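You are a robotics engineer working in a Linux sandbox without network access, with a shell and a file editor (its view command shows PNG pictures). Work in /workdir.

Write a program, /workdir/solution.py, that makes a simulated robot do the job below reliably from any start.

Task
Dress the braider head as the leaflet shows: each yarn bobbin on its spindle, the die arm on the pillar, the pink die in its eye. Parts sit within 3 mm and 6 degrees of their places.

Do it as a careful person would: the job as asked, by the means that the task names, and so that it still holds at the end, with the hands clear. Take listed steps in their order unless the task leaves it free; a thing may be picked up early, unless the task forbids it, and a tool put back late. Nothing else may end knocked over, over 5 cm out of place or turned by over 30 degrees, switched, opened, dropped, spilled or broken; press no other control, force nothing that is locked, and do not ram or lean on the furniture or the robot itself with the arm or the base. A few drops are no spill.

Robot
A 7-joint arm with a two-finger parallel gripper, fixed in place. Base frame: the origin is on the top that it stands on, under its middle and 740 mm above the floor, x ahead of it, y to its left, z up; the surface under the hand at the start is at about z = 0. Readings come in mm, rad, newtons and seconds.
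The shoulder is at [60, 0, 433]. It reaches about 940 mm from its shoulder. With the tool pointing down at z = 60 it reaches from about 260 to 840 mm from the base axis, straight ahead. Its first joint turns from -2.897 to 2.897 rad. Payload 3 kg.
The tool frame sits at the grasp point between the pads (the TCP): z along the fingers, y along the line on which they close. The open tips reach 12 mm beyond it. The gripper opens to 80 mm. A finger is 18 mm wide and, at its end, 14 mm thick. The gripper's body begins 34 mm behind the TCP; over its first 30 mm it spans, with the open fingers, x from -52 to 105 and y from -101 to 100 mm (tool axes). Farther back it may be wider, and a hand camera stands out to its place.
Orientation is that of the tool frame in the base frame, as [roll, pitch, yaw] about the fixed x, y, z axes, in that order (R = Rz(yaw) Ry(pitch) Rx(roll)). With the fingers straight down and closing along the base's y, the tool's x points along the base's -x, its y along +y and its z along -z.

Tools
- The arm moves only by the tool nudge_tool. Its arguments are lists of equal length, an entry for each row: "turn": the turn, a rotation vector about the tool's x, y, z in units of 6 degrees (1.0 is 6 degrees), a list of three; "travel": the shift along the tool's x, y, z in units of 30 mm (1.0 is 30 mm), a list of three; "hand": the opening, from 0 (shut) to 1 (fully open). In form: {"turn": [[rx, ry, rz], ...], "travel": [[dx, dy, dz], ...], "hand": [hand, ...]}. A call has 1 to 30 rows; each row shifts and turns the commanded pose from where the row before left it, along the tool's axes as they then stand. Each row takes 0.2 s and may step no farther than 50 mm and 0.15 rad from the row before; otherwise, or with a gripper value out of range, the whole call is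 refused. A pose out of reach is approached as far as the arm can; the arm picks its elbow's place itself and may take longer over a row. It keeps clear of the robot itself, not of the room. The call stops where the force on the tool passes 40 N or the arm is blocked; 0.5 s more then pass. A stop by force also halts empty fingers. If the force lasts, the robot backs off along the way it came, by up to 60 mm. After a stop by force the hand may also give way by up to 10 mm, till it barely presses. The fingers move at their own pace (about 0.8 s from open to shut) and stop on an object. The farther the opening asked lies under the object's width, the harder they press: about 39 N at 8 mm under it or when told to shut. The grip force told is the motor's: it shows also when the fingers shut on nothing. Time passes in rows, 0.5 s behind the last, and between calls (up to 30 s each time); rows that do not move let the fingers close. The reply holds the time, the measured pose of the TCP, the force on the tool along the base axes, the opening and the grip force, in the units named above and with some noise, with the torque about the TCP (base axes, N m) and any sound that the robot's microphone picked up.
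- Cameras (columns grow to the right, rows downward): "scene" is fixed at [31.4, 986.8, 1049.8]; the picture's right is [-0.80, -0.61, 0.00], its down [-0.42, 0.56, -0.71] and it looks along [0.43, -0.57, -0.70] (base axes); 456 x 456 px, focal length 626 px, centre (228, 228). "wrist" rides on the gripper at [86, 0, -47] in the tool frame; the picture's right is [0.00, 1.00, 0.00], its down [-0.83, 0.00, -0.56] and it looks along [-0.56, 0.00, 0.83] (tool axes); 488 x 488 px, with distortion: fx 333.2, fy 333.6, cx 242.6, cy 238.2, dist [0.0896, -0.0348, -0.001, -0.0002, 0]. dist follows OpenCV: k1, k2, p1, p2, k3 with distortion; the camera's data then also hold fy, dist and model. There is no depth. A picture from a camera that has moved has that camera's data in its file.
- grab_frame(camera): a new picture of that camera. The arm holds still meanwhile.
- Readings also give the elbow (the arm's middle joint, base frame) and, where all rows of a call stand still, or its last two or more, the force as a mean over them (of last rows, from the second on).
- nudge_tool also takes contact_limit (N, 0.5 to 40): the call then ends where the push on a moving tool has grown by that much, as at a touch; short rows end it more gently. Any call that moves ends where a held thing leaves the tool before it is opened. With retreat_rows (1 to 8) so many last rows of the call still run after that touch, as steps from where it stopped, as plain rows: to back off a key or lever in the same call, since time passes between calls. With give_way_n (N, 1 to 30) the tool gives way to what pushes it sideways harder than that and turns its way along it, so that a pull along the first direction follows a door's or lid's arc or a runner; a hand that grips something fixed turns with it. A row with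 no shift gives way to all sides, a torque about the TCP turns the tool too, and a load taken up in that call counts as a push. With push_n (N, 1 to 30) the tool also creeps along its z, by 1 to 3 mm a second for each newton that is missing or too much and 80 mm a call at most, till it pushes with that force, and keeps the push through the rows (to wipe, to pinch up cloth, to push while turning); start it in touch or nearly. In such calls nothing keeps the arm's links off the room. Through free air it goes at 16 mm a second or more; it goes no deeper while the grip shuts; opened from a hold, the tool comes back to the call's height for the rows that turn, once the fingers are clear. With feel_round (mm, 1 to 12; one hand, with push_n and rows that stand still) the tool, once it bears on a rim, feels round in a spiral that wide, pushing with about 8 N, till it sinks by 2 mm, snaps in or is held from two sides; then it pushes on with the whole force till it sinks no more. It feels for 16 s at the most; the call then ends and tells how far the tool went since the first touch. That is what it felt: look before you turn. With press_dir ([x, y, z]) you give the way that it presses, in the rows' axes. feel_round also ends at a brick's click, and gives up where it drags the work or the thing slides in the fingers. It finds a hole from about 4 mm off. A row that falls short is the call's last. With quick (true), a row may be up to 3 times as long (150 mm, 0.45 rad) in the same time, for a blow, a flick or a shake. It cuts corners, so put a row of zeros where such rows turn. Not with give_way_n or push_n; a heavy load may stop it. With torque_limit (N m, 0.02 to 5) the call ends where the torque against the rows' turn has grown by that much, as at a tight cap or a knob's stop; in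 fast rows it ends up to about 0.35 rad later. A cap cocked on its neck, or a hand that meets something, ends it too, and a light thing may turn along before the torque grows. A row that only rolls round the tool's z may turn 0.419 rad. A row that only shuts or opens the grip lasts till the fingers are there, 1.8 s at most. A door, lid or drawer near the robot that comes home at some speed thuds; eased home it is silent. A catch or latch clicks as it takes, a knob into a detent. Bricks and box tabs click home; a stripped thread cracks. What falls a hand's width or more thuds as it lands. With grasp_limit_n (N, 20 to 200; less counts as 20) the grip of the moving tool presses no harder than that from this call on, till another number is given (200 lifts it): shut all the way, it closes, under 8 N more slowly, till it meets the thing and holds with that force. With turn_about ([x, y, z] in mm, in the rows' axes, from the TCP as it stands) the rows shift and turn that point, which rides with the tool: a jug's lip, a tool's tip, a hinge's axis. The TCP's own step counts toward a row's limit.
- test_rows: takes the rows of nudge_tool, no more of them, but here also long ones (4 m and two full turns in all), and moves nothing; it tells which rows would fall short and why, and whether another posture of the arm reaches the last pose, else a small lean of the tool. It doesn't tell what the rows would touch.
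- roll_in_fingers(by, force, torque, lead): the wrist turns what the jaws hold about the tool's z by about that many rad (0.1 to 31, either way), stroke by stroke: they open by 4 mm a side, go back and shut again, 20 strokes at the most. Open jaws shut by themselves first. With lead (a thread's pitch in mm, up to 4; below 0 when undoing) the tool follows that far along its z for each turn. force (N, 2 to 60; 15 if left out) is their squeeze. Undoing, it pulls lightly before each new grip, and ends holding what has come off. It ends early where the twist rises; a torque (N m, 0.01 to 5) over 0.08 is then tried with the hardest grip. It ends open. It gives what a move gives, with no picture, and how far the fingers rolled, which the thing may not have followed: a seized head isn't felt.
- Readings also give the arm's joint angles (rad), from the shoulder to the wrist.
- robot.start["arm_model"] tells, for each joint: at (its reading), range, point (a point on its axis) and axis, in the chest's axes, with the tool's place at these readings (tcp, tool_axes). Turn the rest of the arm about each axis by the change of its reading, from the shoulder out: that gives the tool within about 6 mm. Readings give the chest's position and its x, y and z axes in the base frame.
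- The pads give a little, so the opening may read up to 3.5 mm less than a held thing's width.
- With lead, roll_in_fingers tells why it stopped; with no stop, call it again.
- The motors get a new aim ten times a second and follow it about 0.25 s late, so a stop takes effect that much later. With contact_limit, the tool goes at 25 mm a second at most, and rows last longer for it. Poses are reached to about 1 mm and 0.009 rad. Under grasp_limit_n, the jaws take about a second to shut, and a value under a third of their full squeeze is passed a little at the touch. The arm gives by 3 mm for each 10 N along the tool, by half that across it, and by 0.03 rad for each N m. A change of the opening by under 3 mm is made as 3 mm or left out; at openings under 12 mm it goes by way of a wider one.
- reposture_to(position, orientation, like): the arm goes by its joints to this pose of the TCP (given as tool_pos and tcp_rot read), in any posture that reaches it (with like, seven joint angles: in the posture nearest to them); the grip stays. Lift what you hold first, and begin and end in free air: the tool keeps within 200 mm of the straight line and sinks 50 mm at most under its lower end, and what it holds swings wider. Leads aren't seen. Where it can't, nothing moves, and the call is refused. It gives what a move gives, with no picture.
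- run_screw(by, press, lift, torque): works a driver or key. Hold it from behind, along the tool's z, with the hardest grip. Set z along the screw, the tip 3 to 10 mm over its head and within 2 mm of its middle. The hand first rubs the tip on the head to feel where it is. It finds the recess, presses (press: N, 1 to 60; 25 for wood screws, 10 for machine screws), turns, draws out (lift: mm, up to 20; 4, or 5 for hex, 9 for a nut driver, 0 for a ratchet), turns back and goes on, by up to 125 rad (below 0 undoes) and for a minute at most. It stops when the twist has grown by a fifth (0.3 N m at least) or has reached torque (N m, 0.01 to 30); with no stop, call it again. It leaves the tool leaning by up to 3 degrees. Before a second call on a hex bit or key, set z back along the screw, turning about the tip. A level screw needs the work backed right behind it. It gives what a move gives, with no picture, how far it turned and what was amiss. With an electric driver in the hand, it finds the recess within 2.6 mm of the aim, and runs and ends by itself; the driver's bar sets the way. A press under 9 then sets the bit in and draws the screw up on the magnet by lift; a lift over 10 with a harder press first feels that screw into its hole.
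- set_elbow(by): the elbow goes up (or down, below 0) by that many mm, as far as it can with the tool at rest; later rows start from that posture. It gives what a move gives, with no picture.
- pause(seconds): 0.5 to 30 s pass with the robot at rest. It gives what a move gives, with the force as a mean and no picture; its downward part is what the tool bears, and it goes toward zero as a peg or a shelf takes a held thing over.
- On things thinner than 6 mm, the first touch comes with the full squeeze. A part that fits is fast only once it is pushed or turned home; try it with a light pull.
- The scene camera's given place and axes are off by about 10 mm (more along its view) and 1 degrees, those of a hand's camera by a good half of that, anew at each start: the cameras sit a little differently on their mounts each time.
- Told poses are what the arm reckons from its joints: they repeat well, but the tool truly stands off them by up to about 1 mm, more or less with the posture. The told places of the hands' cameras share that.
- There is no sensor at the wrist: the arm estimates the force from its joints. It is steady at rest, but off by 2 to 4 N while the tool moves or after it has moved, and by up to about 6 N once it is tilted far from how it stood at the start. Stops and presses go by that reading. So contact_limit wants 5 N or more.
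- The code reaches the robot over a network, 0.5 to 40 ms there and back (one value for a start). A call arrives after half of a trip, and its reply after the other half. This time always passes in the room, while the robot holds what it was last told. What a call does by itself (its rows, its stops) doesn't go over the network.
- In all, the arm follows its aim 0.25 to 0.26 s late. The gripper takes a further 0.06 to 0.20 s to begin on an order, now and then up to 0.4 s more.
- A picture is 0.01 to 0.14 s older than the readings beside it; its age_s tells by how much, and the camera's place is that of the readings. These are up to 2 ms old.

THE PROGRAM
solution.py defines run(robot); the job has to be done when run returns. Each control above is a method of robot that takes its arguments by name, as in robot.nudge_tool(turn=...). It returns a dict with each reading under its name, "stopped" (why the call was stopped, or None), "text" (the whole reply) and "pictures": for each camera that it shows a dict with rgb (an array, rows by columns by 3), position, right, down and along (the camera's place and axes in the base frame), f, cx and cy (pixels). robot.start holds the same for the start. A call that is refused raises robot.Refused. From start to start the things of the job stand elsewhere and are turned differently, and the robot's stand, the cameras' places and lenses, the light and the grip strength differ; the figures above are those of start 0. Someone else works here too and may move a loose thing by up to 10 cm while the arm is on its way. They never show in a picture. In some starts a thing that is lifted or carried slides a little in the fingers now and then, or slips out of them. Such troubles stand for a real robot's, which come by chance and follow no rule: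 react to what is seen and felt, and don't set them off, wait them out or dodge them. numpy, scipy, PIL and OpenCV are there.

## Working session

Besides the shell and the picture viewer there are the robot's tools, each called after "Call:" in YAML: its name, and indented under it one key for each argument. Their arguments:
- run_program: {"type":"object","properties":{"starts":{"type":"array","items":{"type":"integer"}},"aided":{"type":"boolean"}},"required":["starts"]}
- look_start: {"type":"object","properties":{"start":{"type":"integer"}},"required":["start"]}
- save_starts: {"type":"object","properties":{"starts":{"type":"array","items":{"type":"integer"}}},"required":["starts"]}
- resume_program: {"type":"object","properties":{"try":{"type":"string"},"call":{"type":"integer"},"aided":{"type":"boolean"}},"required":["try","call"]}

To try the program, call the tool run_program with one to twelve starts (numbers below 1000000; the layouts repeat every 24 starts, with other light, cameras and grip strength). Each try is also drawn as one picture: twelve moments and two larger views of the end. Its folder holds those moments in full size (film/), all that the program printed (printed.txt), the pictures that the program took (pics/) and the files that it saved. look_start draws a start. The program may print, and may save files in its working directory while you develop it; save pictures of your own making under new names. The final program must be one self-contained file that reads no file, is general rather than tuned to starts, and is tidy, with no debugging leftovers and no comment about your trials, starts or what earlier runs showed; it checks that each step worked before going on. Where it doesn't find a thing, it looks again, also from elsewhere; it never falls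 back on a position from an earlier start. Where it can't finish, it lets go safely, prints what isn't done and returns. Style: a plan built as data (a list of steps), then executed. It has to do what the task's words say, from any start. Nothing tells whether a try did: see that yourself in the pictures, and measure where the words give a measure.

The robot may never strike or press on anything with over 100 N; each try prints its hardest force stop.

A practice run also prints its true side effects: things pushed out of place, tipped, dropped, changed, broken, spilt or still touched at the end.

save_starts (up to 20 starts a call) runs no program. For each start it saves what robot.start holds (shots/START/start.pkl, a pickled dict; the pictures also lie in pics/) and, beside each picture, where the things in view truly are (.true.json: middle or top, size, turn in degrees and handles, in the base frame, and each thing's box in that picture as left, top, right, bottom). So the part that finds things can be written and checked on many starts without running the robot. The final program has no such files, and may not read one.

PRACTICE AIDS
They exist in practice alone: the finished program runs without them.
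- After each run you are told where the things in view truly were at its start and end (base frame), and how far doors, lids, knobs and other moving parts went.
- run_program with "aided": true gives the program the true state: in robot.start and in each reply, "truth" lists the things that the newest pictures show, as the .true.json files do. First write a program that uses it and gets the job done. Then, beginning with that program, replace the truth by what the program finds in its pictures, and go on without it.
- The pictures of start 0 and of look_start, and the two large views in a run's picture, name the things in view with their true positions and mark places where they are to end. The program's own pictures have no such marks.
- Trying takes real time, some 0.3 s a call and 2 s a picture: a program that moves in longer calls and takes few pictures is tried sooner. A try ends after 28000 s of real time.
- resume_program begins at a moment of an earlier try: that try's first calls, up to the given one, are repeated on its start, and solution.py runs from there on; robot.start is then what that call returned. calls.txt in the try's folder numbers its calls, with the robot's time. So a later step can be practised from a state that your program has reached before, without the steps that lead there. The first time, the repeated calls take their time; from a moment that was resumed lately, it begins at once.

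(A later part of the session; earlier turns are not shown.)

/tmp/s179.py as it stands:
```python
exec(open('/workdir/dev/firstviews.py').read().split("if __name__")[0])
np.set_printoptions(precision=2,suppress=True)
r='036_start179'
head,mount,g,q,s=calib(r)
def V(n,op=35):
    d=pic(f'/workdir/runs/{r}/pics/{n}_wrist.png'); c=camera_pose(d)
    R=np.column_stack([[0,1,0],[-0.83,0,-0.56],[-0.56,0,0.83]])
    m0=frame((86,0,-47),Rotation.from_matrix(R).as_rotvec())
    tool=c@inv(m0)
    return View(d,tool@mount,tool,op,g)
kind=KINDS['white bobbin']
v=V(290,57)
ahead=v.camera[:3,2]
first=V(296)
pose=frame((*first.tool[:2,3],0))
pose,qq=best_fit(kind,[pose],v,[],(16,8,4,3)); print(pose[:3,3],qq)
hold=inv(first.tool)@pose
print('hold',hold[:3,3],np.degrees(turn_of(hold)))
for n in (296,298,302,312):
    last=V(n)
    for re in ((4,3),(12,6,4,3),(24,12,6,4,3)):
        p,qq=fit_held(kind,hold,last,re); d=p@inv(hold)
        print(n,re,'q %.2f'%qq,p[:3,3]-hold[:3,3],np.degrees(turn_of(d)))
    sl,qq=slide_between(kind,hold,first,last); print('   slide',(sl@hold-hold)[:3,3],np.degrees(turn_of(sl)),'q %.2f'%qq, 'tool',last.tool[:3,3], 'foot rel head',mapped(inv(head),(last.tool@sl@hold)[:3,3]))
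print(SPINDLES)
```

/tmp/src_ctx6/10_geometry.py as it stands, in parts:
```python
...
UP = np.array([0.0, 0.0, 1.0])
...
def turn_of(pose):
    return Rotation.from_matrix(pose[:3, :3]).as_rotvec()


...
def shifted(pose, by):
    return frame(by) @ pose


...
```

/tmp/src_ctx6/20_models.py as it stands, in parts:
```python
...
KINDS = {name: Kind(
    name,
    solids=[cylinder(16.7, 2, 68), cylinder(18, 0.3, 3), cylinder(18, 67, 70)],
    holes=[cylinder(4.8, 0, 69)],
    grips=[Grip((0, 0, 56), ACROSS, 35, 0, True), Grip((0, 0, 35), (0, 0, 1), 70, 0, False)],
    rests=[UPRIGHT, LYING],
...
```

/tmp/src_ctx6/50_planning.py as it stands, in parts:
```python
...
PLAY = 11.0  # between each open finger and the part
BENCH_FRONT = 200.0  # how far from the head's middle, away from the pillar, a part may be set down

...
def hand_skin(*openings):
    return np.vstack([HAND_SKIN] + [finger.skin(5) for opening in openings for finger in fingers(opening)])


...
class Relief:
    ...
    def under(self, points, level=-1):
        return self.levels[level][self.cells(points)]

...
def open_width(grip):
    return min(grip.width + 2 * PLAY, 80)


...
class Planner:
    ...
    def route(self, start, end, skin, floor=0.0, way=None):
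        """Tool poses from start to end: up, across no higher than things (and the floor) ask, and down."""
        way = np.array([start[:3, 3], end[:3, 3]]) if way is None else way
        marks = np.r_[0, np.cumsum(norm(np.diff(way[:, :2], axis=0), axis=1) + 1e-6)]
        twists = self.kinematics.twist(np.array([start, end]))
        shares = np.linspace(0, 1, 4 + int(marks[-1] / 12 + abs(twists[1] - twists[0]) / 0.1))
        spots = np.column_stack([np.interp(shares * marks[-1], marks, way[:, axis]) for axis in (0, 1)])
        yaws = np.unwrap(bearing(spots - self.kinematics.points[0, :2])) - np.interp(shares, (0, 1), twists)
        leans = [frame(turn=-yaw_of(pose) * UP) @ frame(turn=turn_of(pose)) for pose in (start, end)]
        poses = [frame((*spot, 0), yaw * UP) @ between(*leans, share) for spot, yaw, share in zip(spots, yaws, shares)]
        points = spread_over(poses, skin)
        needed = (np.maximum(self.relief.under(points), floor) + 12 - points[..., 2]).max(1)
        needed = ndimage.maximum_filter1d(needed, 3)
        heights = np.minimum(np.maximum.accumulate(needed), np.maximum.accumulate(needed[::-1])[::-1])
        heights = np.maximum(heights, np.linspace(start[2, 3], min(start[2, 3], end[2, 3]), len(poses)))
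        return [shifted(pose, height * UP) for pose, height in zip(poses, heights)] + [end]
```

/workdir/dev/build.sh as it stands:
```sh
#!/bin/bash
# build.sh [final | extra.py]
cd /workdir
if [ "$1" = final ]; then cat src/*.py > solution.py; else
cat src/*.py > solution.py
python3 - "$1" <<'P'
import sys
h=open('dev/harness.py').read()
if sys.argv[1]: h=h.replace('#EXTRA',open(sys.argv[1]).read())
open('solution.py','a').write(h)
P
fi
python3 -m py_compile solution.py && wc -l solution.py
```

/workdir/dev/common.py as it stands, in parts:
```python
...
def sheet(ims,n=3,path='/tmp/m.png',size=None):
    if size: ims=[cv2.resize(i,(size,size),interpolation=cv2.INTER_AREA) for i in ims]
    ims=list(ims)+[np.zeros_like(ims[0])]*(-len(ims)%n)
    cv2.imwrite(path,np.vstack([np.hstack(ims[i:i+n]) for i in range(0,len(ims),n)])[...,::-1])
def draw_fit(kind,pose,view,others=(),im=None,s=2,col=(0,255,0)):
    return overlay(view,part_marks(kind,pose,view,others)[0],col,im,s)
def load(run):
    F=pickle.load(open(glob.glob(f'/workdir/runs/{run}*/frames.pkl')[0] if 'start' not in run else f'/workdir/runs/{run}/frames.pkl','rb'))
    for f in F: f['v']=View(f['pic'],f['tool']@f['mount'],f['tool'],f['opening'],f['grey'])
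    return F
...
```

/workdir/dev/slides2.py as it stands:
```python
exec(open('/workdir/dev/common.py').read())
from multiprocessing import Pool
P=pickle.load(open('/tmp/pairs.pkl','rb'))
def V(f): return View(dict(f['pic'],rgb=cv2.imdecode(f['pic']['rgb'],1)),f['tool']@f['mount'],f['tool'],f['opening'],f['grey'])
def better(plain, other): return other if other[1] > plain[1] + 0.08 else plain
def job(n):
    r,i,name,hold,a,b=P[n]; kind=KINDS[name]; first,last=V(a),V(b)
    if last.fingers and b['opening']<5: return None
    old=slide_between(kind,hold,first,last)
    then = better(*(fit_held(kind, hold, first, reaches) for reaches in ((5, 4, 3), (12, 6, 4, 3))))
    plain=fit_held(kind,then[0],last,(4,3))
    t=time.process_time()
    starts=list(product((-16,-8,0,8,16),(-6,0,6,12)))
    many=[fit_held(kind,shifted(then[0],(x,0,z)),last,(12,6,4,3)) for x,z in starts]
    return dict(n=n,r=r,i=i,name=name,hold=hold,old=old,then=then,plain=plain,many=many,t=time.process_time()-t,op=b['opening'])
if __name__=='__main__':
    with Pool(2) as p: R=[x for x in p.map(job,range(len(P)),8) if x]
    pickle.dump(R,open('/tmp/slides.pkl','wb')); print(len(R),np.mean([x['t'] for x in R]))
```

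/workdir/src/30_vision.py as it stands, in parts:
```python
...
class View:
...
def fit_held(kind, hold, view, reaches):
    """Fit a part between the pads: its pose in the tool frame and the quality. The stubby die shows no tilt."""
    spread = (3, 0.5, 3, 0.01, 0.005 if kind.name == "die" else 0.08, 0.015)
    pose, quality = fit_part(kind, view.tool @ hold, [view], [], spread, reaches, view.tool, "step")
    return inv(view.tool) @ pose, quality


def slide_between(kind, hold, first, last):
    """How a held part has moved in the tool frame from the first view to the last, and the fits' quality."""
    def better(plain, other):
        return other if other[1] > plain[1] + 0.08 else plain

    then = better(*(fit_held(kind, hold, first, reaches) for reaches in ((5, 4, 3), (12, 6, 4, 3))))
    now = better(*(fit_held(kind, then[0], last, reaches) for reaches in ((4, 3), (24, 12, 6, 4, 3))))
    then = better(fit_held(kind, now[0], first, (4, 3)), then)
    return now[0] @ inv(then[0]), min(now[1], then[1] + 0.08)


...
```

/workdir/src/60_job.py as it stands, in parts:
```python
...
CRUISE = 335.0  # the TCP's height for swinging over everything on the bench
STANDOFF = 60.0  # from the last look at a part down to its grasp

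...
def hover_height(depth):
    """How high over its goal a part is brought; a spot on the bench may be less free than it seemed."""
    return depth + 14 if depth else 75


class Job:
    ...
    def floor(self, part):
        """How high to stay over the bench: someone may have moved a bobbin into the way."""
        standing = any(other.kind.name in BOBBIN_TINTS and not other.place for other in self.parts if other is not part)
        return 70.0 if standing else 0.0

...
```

View /tmp/b.png

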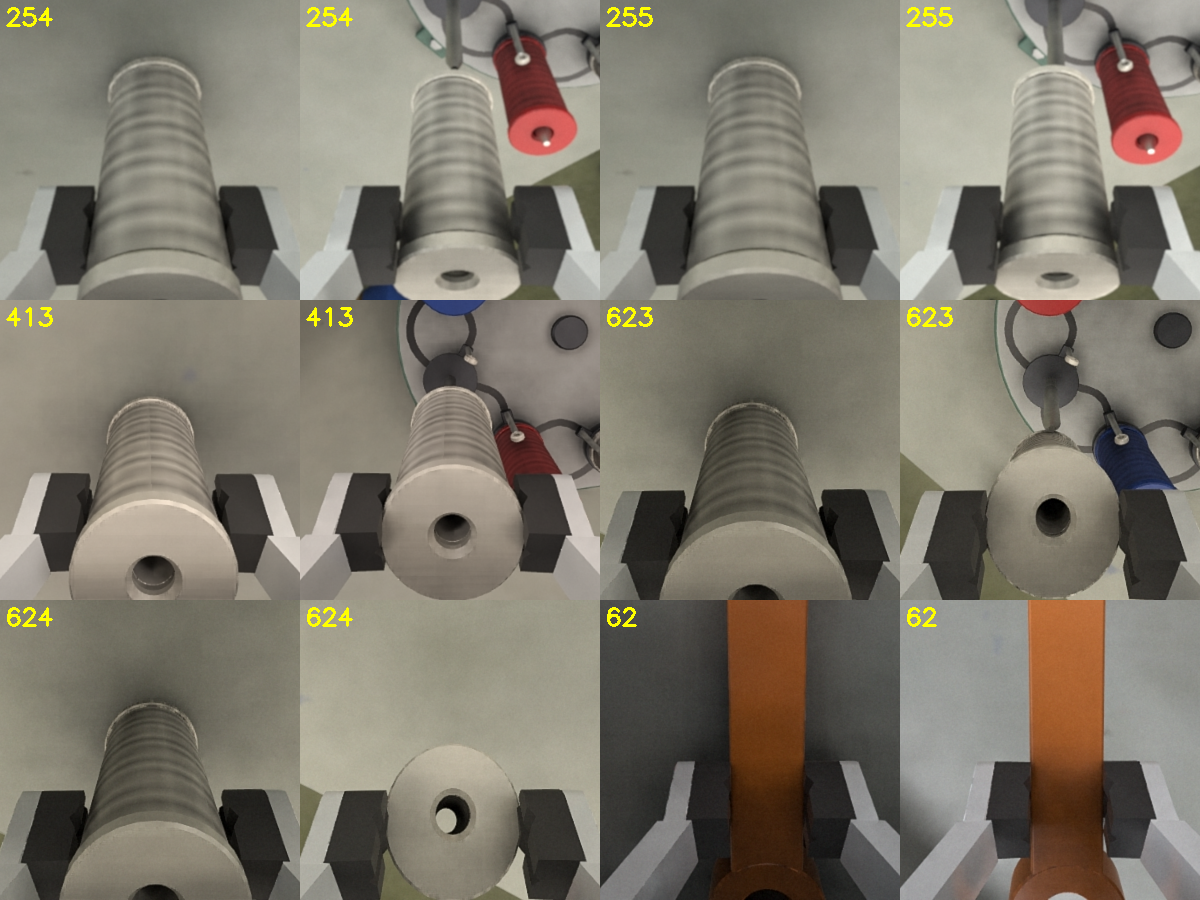

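```bash
cd /workdir; cat > /tmp/an3.py <<'E'
exec(open('/workdir/dev/slides2.py').read().split("if __name__")[0])
np.set_printoptions(precision=1)
R={x['n']:x for x in pickle.load(open('/tmp/slides.pkl','rb'))}
ims=[]
for n in (254,255,256,413):
    x=R[n]; kind=KINDS[x['name']]; first,last=V(P[n][4]),V(P[n][5])
    print(n,'hold',x['hold'][:3,3],'axis',x['hold'][:3,2]*10,'op',P[n][4]['opening'],P[n][5]['opening'])
    M=sorted(x['many'],key=lambda f:-f[1])
    for f in M[:5]: print('    %.2f'%f[1],(f[0]-x['then'][0])[:3,3],np.degrees(turn_of(f[0]@inv(x['then'][0]))))
    ims.append(draw_fit(kind,first.tool@x['then'][0],first)[400:,200:776])
    ims.append(draw_fit(kind,last.tool@M[0][0],last)[400:,200:776])
sheet(ims,4,'/tmp/b.png',400)
E
python3 /tmp/an3.py; grep -n -E "SETBACK|hold " runs/027_start104/log.txt runs/029_start126/log.txt runs/032_start38/log.txt | grep -B4 -A1 SETBACK | cut -c1-170
```

```text
254 hold [ 0.4 -0.1 56. ] axis [ -0.   0. -10.] op 34.3 31.4
    0.82 [-15.8  -0.7  11.8] [ 0.5 -0.2  0.1]
    0.73 [-15.4  -0.7   9.6] [ 0.5 -2.3  0.1]
    0.72 [-15.8  -0.3  -5.8] [ 0.2 -1.2  0.1]
    0.67 [-14.3  -0.8   8.9] [0.7 1.7 0.1]
    0.66 [-15.7  -0.3  -0.6] [ 0.1 -0.5  0.1]
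255 hold [ 0.4 -0.1 56. ] axis [ -0.   0. -10.] op 34.3 31.1
    0.79 [-16.   -0.   -1.7] [ 0. -2.  0.]
    0.76 [-14.3  -0.   -5.5] [-0.   0.3  0. ]
    0.67 [-12.2  -0.1  12.7] [0.  3.8 0. ]
    0.66 [-11.5  -0.2   9.2] [0.2 4.8 0. ]
    0.57 [-9.9  0.4  8.2] [-0.2  0.3 -0.1]
256 hold [ 0.4 -0.1 56. ] axis [ -0.   0. -10.] op 34.3 29.4
    0.82 [-15.    0.6  -1.8] [-0.4 -0.8 -0.2]
    0.80 [-13.3   0.4  -5.9] [-0.2  2.1 -0.2]
    0.64 [-4.5  1.6 -8.9] [-0.8  3.9 -0.3]
    0.62 [-4.5  1.8  5. ] [-0.9  2.8 -0.3]
    0.62 [-9.8  0.8 13. ] [-0.6  5.5 -0.1]
413 hold [-23.   -0.4  50.9] axis [ 4.1  0.  -9.1] op 34.9 34.2
    0.86 [-3.2  0.3 11.2] [-0.2  0.3 -0.2]
    0.86 [-3.3  0.3 11.3] [-0.2  0.3 -0.2]
    0.84 [-3.2  0.3 11.2] [-0.2  0.3 -0.2]
    0.75 [-0.4  0.1  7. ] [-0.2 -1.  -0.3]
    0.71 [-1.6  0.3  8.5] [-0.  -2.7  0.1]
runs/027_start104/log.txt:299:  hold [-0.2  0.  56.2] [ 127.4 -127.1    0. ] NOW white bobbin [ 486.1 -142.2  173.2] tilt 0.1
runs/027_start104/log.txt:396:  hold [29.1  0.  47.7] [ -38.4 -143.6   11. ] NOW white bobbin [ 637. -409.  109.] tilt 0.1
runs/027_start104/log.txt:432:  hold [-0.1  0.7 54.2] [  0.1 177.1  -0.5] NOW white bobbin [ 436.6 -256.8  175.9] tilt 2.9
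runs/027_start104/log.txt:445:  hold [-1.9  2.2 54.8] [  0.1 177.9  -1.7] NOW white bobbin [ 440.6 -256.1  172.7] tilt 0.9
runs/027_start104/log.txt:454:SETBACK in measure_hold the white bobbin slipped from the fingers
runs/027_start104/log.txt:455:SETBACK in attempt the white bobbin slipped from the fingers
runs/027_start104/log.txt:460:SETBACK in measure_hold the white bobbin slipped from the fingers
runs/027_start104/log.txt:530:  hold [-0.5  0.  56.6] [   0. -180.    0.] NOW white bobbin [ 438.1 -257.2  173.7] tilt 0.2
--
runs/029_start126/log.txt:279:  hold [-8.2  0.1 55.9] [ 63.5 160.5   4.3] NOW white bobbin [377.4 245.7 172.5] tilt 0.2
runs/029_start126/log.txt:314:  hold [-22.1   0.   50.9] [171.6  22.6  36.5] NOW white bobbin [492.5 292.7 172. ] tilt 0.3
runs/029_start126/log.txt:349:  hold [-22.6   0.3  57.4] [-165.7   44.6  -32. ] NOW white bobbin [539.6 177.  165.7] tilt 2.3
runs/029_start126/log.txt:399:  hold [-11.6  -0.   26.1] [114.  114.   24.4] NOW die arm [459.5 138.4 190.4] tilt 0.1 yaw 90.1
runs/029_start126/log.txt:442:SETBACK in attempt stopped in row 4: the held thing left the tool; the commanded pose is now the measured one
runs/029_start126/log.txt:490:  hold [-9.5 -0.  32.5] [-118.7  118.7  -16.7] NOW die [459.4 210.7 174.2] tilt 0.8
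--
runs/032_start38/log.txt:211:  hold [-15.3  -0.1  53.3] [ 21.5 162.7   3.1] NOW blue bobbin [308.8 336.3 172.5] tilt 0.4
runs/032_start38/log.txt:246:  hold [-15.3   0.   53.9] [-22.4 162.5  -3.2] NOW white bobbin [356.7 384.  173. ] tilt 0.1
runs/032_start38/log.txt:281:  hold [-22.1  -0.   51.1] [171.6  22.6  36.5] NOW white bobbin [470.7 335.8 172.4] tilt 0.2
runs/032_start38/log.txt:317:  hold [-22.8   0.   50.8] [ 20.3 154.7   4.3] NOW white bobbin [424.1 221.1 172.9] tilt 0.2
runs/032_start38/log.txt:326:SETBACK in attempt the arm fell short of its aim
runs/032_start38/log.txt:336:  hold [-22.8   0.   50.8] [ 20.3 154.7   4.3] NOW white bobbin [623.6 367.2 109.4] tilt 0.1
runs/032_start38/log.txt:463:SETBACK in attempt stopped in row 12: the held thing left the tool; the commanded pose is now the measured one
runs/032_start38/log.txt:616:  hold [-52.1   0.   22.2] [151.   0.  98.] NOW white bobbin [580.5 409.6 109.1] tilt 0.2
```

View /tmp/b.png

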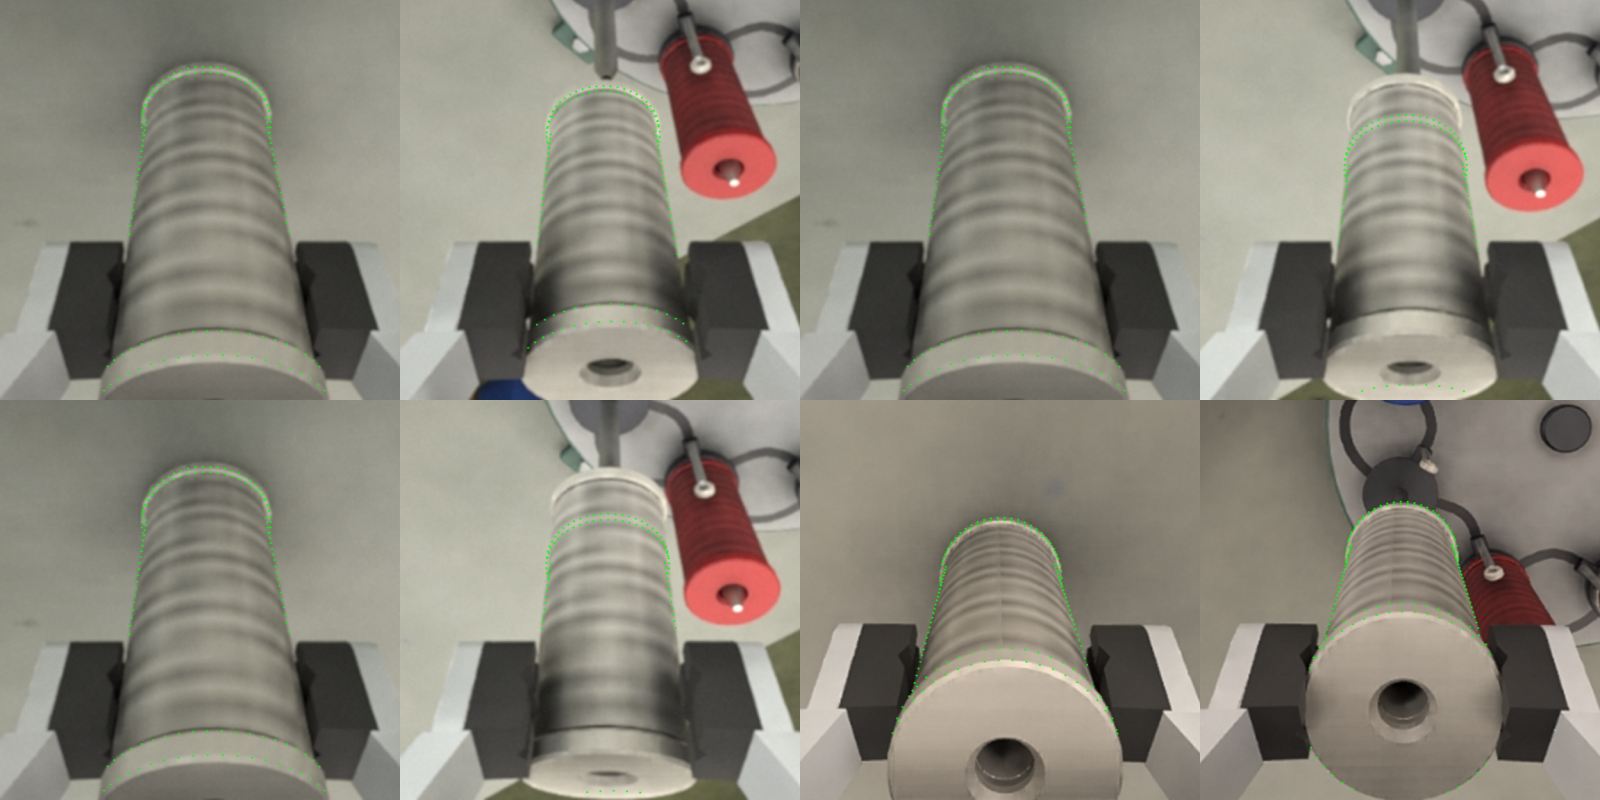

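```bash
cd /workdir; rm -rf /tmp/src_v2; cp -r src /tmp/src_v2; python3 - <<'E'
import re
def sub(f,a,b):
    s=open(f).read(); assert s.count(a)==1,(f,a); open(f,'w').write(s.replace(a,b))
sub('src/30_vision.py','''    def better(plain, other):
        return other if other[1] > plain[1] + 0.08 else plain
''','''    def better(plain, other, lead=0.08):
        return other if other[1] > plain[1] + lead else plain
''')
sub('src/30_vision.py','''    then = better(fit_held(kind, now[0], first, (4, 3)), then)
''','''    far = [fit_held(kind, shifted(then[0], by), last, (12, 6, 4, 3)) for by in product((-16, 0, 16), [0], (0, 12))]
    now = better(now, max(far, key=lambda fit: fit[1]), 0.15)
    then = better(fit_held(kind, now[0], first, (4, 3)), then)
''')
sub('src/50_planning.py','''needed = (np.maximum(self.relief.under(points), floor) + 12 - points[..., 2]).max(1)''',
 '''needed = (np.maximum(self.relief.under(points) + HEADROOM, floor) - points[..., 2]).max(1)''')
sub('src/50_planning.py','''BENCH_FRONT = 200.0''','''HEADROOM = 18.0  # over things on the way: more than a bobbin can slide till its rim catches on the pads
BENCH_FRONT = 200.0''')
sub('src/60_job.py','return depth + 14 if depth else 75','return depth + HEADROOM + 2 if depth else 75')
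sub('src/60_job.py','return 70.0 if standing else 0.0','return OVER_BOBBINS if standing else 0.0')
sub('src/60_job.py','''STANDOFF = 60.0''','''OVER_BOBBINS = 82.0  # the height that clears a bobbin standing on the bench
STANDOFF = 60.0''')
s=open('src/60_job.py').read(); print(re.findall(r'.*, 70\).*',s))
E
grep -n "\.route(" src/*.py
```

```text
['            yield planner.route(low, end, hand_skin(self.arm.opening), 70)', '            approach = crowded.route(self.arm.aim, shifted(tool, STANDOFF * UP), hand_skin(open_width(grip)), 70)', '            approach = crowded.route(self.arm.aim, shifted(tool, 15 * UP), hand_skin(0), 70)']
src/60_job.py:75:            yield planner.route(low, end, hand_skin(self.arm.opening), 70)
src/60_job.py:243:        return planner.route(start, end, skin, self.floor(part), planner.way_round(start[:3, 3], end[:3, 3]))
src/60_job.py:251:            approach = crowded.route(self.arm.aim, shifted(tool, STANDOFF * UP), hand_skin(open_width(grip)), 70)
src/60_job.py:370:            approach = crowded.route(self.arm.aim, shifted(tool, 15 * UP), hand_skin(0), 70)
```

```bash
cd /workdir; python3 - <<'E'
f='src/60_job.py'; s=open(f).read()
s=s.replace('hand_skin(self.arm.opening), 70)','hand_skin(self.arm.opening), OVER_BOBBINS)')
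s=s.replace('''            approach = crowded.route(self.arm.aim, shifted(tool, STANDOFF * UP), hand_skin(open_width(grip)), 70)
''','''            lookout = shifted(tool, STANDOFF * UP)
            approach = crowded.route(self.arm.aim, lookout, hand_skin(open_width(grip)), OVER_BOBBINS)
''')
s=s.replace('hand_skin(0), 70)','hand_skin(0), OVER_BOBBINS)')
open(f,'w').write(s)
E
awk 'length>120' src/*.py; diff -r /tmp/src_v2 src; python3 /tmp/s179.py | grep slide; dev/build.sh
```

```text
diff -r /tmp/src_v2/30_vision.py src/30_vision.py
348,349c348,349
<     def better(plain, other):
<         return other if other[1] > plain[1] + 0.08 else plain
---
>     def better(plain, other, lead=0.08):
>         return other if other[1] > plain[1] + lead else plain
352a353,354
>     far = [fit_held(kind, shifted(then[0], by), last, (12, 6, 4, 3)) for by in product((-16, 0, 16), [0], (0, 12))]
>     now = better(now, max(far, key=lambda fit: fit[1]), 0.15)
diff -r /tmp/src_v2/50_planning.py src/50_planning.py
8a9
> HEADROOM = 18.0  # over things on the way: more than a bobbin can slide till its rim catches on the pads
196c197
<         needed = (np.maximum(self.relief.under(points), floor) + 12 - points[..., 2]).max(1)
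---
>         needed = (np.maximum(self.relief.under(points) + HEADROOM, floor) - points[..., 2]).max(1)
diff -r /tmp/src_v2/60_job.py src/60_job.py
6a7
> OVER_BOBBINS = 82.0  # the height that clears a bobbin standing on the bench
29c30
<     return depth + 14 if depth else 75
---
>     return depth + HEADROOM + 2 if depth else 75
74c75
<             yield planner.route(low, end, hand_skin(self.arm.opening), 70)
---
>             yield planner.route(low, end, hand_skin(self.arm.opening), OVER_BOBBINS)
236c237
<         return 70.0 if standing else 0.0
---
>         return OVER_BOBBINS if standing else 0.0
250c251,252
<             approach = crowded.route(self.arm.aim, shifted(tool, STANDOFF * UP), hand_skin(open_width(grip)), 70)
---
>             lookout = shifted(tool, STANDOFF * UP)
>             approach = crowded.route(self.arm.aim, lookout, hand_skin(open_width(grip)), OVER_BOBBINS)
369c371
<             approach = crowded.route(self.arm.aim, shifted(tool, 15 * UP), hand_skin(0), 70)
---
>             approach = crowded.route(self.arm.aim, shifted(tool, 15 * UP), hand_skin(0), OVER_BOBBINS)
   slide [-0.03  0.    0.01] [ 0.02 -0.    0.  ] q 0.78 tool [749.41 291.07  58.37] foot rel head [239.04 128.91  -0.07]
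   slide [-14.73   0.6   11.46] [-0.47 -2.82 -0.06] q 0.77 tool [591.18 129.27 195.88] foot rel head [ 90.8  -22.13 126.01]
   slide [-7.23  1.41  0.28] [-0.49 -7.24 -0.13] q 0.63 tool [589.5  126.85 198.13] foot rel head [ 79.46 -33.87 138.99]
   slide [-5.54  1.36  0.44] [-0.43 -5.22 -0.11] q 0.64 tool [588.13 125.05 195.13] foot rel head [ 77.16 -35.9  136.01]
1694 solution.py
```

Call:
run_program:
  starts: [179,104,126]

```text
start 179: the program ran to its end; ended at 618 s after 411 calls; force stops 0; side effects: none; picture: runs/037_start179/film.png
truly, at the start (base frame, mm): yarn bobbin middle [850.0, 314.0, 35.0], turned -16.0 degrees; yarn bobbin middle [750.0, 290.0, 35.0], turned 92.0 degrees; yarn bobbin middle [249.0, 312.0, 35.0], turned -67.0 degrees; yarn bobbin middle [620.0, 302.0, 35.0], turned 11.0 degrees; yarn bobbin middle [446.0, 325.0, 35.0], turned -160.0 degrees; yarn bobbin middle [680.0, 229.0, 35.0], turned 73.0 degrees; yarn bobbin middle [683.0, 129.0, 35.0], turned 41.0 degrees; yarn bobbin middle [296.0, 220.0, 35.0], turned 115.0 degrees; die arm middle [288.0, -2.0, 12.0], turned -81.0 degrees; braiding die middle [326.0, 295.0, 14.0], turned 145.0 degrees
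truly, at the end (base frame, mm): yarn bobbin middle [591.0, 197.0, 81.0], turned 179.0 degrees; yarn bobbin middle [477.0, 82.0, 81.0], turned 108.0 degrees; yarn bobbin middle [477.0, 244.0, 81.0], turned -97.0 degrees; yarn bobbin middle [544.0, 243.0, 81.0], turned -63.0 degrees; yarn bobbin middle [428.0, 128.0, 81.0], turned 120.0 degrees; yarn bobbin middle [591.0, 128.0, 81.0], turned 58.0 degrees; yarn bobbin middle [544.0, 81.0, 81.0], turned 42.0 degrees; yarn bobbin middle [428.0, 195.0, 81.0], turned 100.0 degrees; die arm middle [510.0, 89.0, 146.0], turned -180.0 degrees; braiding die middle [510.0, 162.0, 144.0], turned 115.0 degrees
Setback at the spindle 2: stopped in row 10: the held thing left the tool; the commanded pose is now the measured one
Setback at the spindle 1: stopped in row 7: the held thing left the tool; the commanded pose is now the measured one

start 104: the program ran to its end; ended at 767 s after 492 calls; force stops 0; side effects: none; picture: runs/037_start104/film.png
truly, at the start (base frame, mm): yarn bobbin middle [809.0, -394.0, 35.0], turned -159.0 degrees; yarn bobbin middle [630.0, -172.0, 35.0], turned 117.0 degrees; yarn bobbin middle [348.0, -31.0, 35.0], turned 101.0 degrees; yarn bobbin middle [743.0, -514.0, 35.0], turned 73.0 degrees; yarn bobbin middle [311.0, 153.0, 35.0], turned 128.0 degrees; yarn bobbin middle [438.0, -357.0, 35.0], turned -106.0 degrees; yarn bobbin middle [746.0, -317.0, 35.0], turned 133.0 degrees; yarn bobbin middle [274.0, 52.0, 35.0], turned 75.0 degrees; die arm middle [151.0, -200.0, 12.0], turned -30.0 degrees; braiding die middle [255.0, 107.0, 14.0], turned 138.0 degrees
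truly, at the end (base frame, mm): yarn bobbin middle [485.0, -209.0, 81.0], turned 1.0 degrees; yarn bobbin middle [486.0, -141.0, 81.0], turned 120.0 degrees; yarn bobbin middle [438.0, -94.0, 81.0], turned 101.0 degrees; yarn bobbin middle [439.0, -256.0, 81.0], turned -77.0 degrees; yarn bobbin middle [323.0, -142.0, 81.0], turned 68.0 degrees; yarn bobbin middle [323.0, -209.0, 81.0], turned 90.0 degrees; yarn bobbin middle [371.0, -257.0, 81.0], turned -152.0 degrees; yarn bobbin middle [371.0, -94.0, 81.0], turned 103.0 degrees; die arm middle [353.0, -227.0, 146.0], turned 135.0 degrees; braiding die middle [405.0, -175.0, 144.0], turned 78.0 degrees
Setback at the spindle 6: stopped in row 10: the held thing left the tool; the commanded pose is now the measured one
Setback at the spindle 6: stopped in row 5: the held thing left the tool; the commanded pose is now the measured one
Setback at the spindle 3: stopped in row 5: the held thing left the tool; the commanded pose is now the measured one

start 126: the program ran to its end; ended at 564 s after 365 calls; force stops 0; side effects: none; picture: runs/037_start126/film.png
truly, at the start (base frame, mm): yarn bobbin middle [599.0, 336.0, 35.0], turned 117.0 degrees; yarn bobbin middle [806.0, 259.0, 35.0], turned 13.0 degrees; yarn bobbin middle [358.0, 76.0, 35.0], turned 1.0 degrees; yarn bobbin middle [836.0, 338.0, 35.0], turned -171.0 degrees; yarn bobbin middle [295.0, 170.0, 35.0], turned 101.0 degrees; yarn bobbin middle [652.0, 154.0, 35.0], turned 135.0 degrees; yarn bobbin middle [707.0, 353.0, 35.0], turned -22.0 degrees; yarn bobbin middle [308.0, 255.0, 35.0], turned -7.0 degrees; die arm middle [390.0, 377.0, 12.0], turned -65.0 degrees; braiding die middle [256.0, 308.0, 14.0],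 turned -7.0 degrees; braider leaflet middle [623.0, -108.0, 133.0], turned -174.0 degrees
truly, at the end (base frame, mm): yarn bobbin middle [541.0, 246.0, 81.0], turned 117.0 degrees; yarn bobbin middle [541.0, 179.0, 81.0], turned 15.0 degrees; yarn bobbin middle [493.0, 131.0, 81.0], turned -45.0 degrees; yarn bobbin middle [493.0, 294.0, 81.0], turned 130.0 degrees; yarn bobbin middle [379.0, 179.0, 81.0], turned 145.0 degrees; yarn bobbin middle [426.0, 131.0, 81.0], turned 155.0 degrees; yarn bobbin middle [426.0, 294.0, 81.0], turned -7.0 degrees; yarn bobbin middle [378.0, 246.0, 81.0], turned 39.0 degrees; die arm middle [460.0, 138.0, 146.0], turned -180.0 degrees; braiding die middle [459.0, 212.0, 144.0], turned -37.0 degrees; braider leaflet middle [623.0, -108.0, 133.0], turned -174.0 degrees
Setback at the spindle 7: the white bobbin is no longer where it was
```

```bash
cd /workdir; for r in 179 104 126; do echo == $r; grep -E "^  hold" runs/037_start$r/log.txt | cut -c1-120 | awk '{print}' | sed 's/  */ /g'; grep -c feel_round runs/037_start$r/log.txt; grep -E "left the tool" runs/037_start$r/log.txt | grep nudge | sed 's/  */ /g' | cut -c1-120; done
```

```text
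== 179
 hold [-8.1 0. 55.7] [-138.7 106.5 -9.7] NOW red bobbin [428.8 128.6 179.2] tilt 0.1
 hold [-29.3 -0. 46.9] [167.8 21.9 48.1] NOW red bobbin [591.1 195.9 178.4] tilt 0.3
 hold [22.4 -0.1 50.6] [-164.5 -43.8 34.9] NOW blue bobbin [476.3 243.4 178.6] tilt 0.1
 hold [22.6 -0. 51.1] [-176. 0.1 37.4] NOW blue bobbin [543.7 81.2 178.4] tilt 0.4
 hold [ 0.1 -0.3 56.2] [ -90.2 -155.6 -0.4] NOW white bobbin [475.4 81.4 178.7] tilt 0.2
 hold [-15.7 0. 52.9] [-101.5 132.2 -14.4] NOW white bobbin [428.6 195.2 178.1] tilt 0.2
 hold [-0. 0. 56.6] [-173.6 -47.4 0. ] NOW white bobbin [542.6 242.1 179.6] tilt 0.1
 hold [-0.3 0. 55.8] [-89.7 156. -0.1] NOW white bobbin [591.4 128.7 179.4] tilt 0.0
 hold [-4.8 0. 15.9] [178.2 -0. 25.1] NOW die arm [509.5 88.6 197.6] tilt 0.2 yaw 90.1
 hold [-4.8 0. 29.7] [-22.5 170.6 -1.6] NOW die [509.8 161.5 181.3] tilt 0.5
0
 73 nudge 27 t=110 [408.5 274.7 139.3] F [ 0.2 0. -0.3] o 0.0 16.7 q [ 0.6 0.4 0.1 2.5 -0.2 0.4 -0.3] stopped in row 10:
 214 nudge 17 t=333 [675.9 209.8 138.4] F [-2.8 1.3 0.8] o 0.0 17.8 q [ 0.5 0.7 -0.2 1.8 0.2 0.6 0.8] stopped in row 7: 
== 104
 hold [15.4 -0. 53.7] [-159.3 -65.9 22.4] NOW red bobbin [ 323.3 -142.2 178.3] tilt 0.2
 hold [-29.9 -0. 47.2] [ 57.3 138.2 16.4] NOW red bobbin [ 485.4 -208.9 179.3] tilt 0.1
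 hold [-29.5 0. 47.8] [-92.7 121. -26.6] NOW blue bobbin [438.2 -94.5 179.2] tilt 0.2
 hold [-22.7 0.1 50.5] [143.3 82.4 30.3] NOW blue bobbin [ 370.4 -256.5 178.5] tilt 0.2
 hold [-0.4 0.1 56.2] [-109.9 142.4 -0.2] NOW white bobbin [ 322.4 -209.9 179.1] tilt 0.2
 hold [-15.1 0.1 53.6] [ 21.3 162.6 2.9] NOW white bobbin [371.3 -93.8 179. ] tilt 0.2
 hold [ 0.2 0.1 56.3] [ 127.4 -127. 0.1] NOW white bobbin [ 485.9 -142.2 179.3] tilt 0.2
 hold [29.6 -0. 47.4] [ -38.2 -143.6 11. ] NOW white bobbin [ 438.8 -256.7 179.1] tilt 0.1
 hold [-16.1 -0. 25.7] [-109.2 109.2 -31.3] NOW die arm [ 489.8 -471.4 88.1] tilt 0.2 yaw -119.6
 hold [-1.9 -0. 15.2] [-179.5 -0. -12.6] NOW die arm [ 353.8 -227.5 198.4] tilt 0.3 yaw 44.7
 hold [-1.9 -0. 15.2] [-179.5 -0. -12.6] NOW die arm [ 353.5 -227.9 198. ] tilt 0.3 yaw 44.7
 hold [-14. 0. 31.4] [ -0. 156. -0.] NOW die [ 404.3 -175.7 180.6] tilt 0.7
1
 103 nudge 22 t=178 [ 528.1 -241.9 146.3] F [-0.4 0.3 0.7] o 0.0 22.4 q [-1.3 1. 0.9 1.8 -0.6 1.3 -2.5] stopped in row 1
 137 nudge 15 t=222 [ 539.1 -249.6 125.1] F [-0.4 0. 1. ] o 0.0 20.2 q [-0.4 0.8 -0. 1.8 -0.1 1.2 -0.1] stopped in row 5
 278 nudge 26 t=438 [273.8 53.5 125.2] F [0.8 0.2 0.9] o 0.0 20.5 q [ 0. 0.1 0.1 3. -0.4 0.3 0.1] stopped in row 5: the 
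== 126
 hold [-15.7 0. 53.1] [-63. 152.5 -8.9] NOW red bobbin [377.9 177.7 178. ] tilt 0.0
 hold [-0.1 0. 56.4] [-173.9 -46.5 0. ] NOW red bobbin [540.6 246.3 178.8] tilt 0.2
 hold [ 0.6 0. 56.4] [ -23.8 -178.4 0. ] NOW blue bobbin [425.9 292.1 178.8] tilt 0.1
 hold [-7.6 0.1 55.7] [-65.4 159.7 -4.7] NOW blue bobbin [493.4 130.9 178.1] tilt 0.2
 hold [ 0.3 -0. 57.3] [ -87.3 -157.3 -0. ] NOW white bobbin [425.7 130.9 179.3] tilt 0.2
 hold [-0.1 0. 56.2] [ 1.3 -180. 0. ] NOW white bobbin [377.5 245.8 179.4] tilt 0.1
 hold [-22.6 -0. 51.1] [171.6 22.6 36.5] NOW white bobbin [493.5 293.1 179.4] tilt 0.2
 hold [ 0.5 0.1 56.7] [ 68.7 -166.3 0.1] NOW white bobbin [540.5 178.5 178.9] tilt 0.3
 hold [-12.8 -0.2 29.4] [114.1 113.5 25.5] NOW die arm [459. 137.9 192.7] tilt 0.7 yaw 90.5
 hold [-9.6 0. 32.6] [-118.6 118.8 -16.7] NOW die [458.9 211.3 180.4] tilt 0.9
0
```

```bash
cd /workdir; dev/build.sh final; cp solution.py /tmp/final_v3.py; grep -n -i -E "truth|debug|trial|start ?[0-9]|open\(" solution.py; awk 'length>120' solution.py; ls runs | sed 's/.*start//' | sort -n | uniq | tail -3
```

```text
1618 solution.py
177
178
179
```

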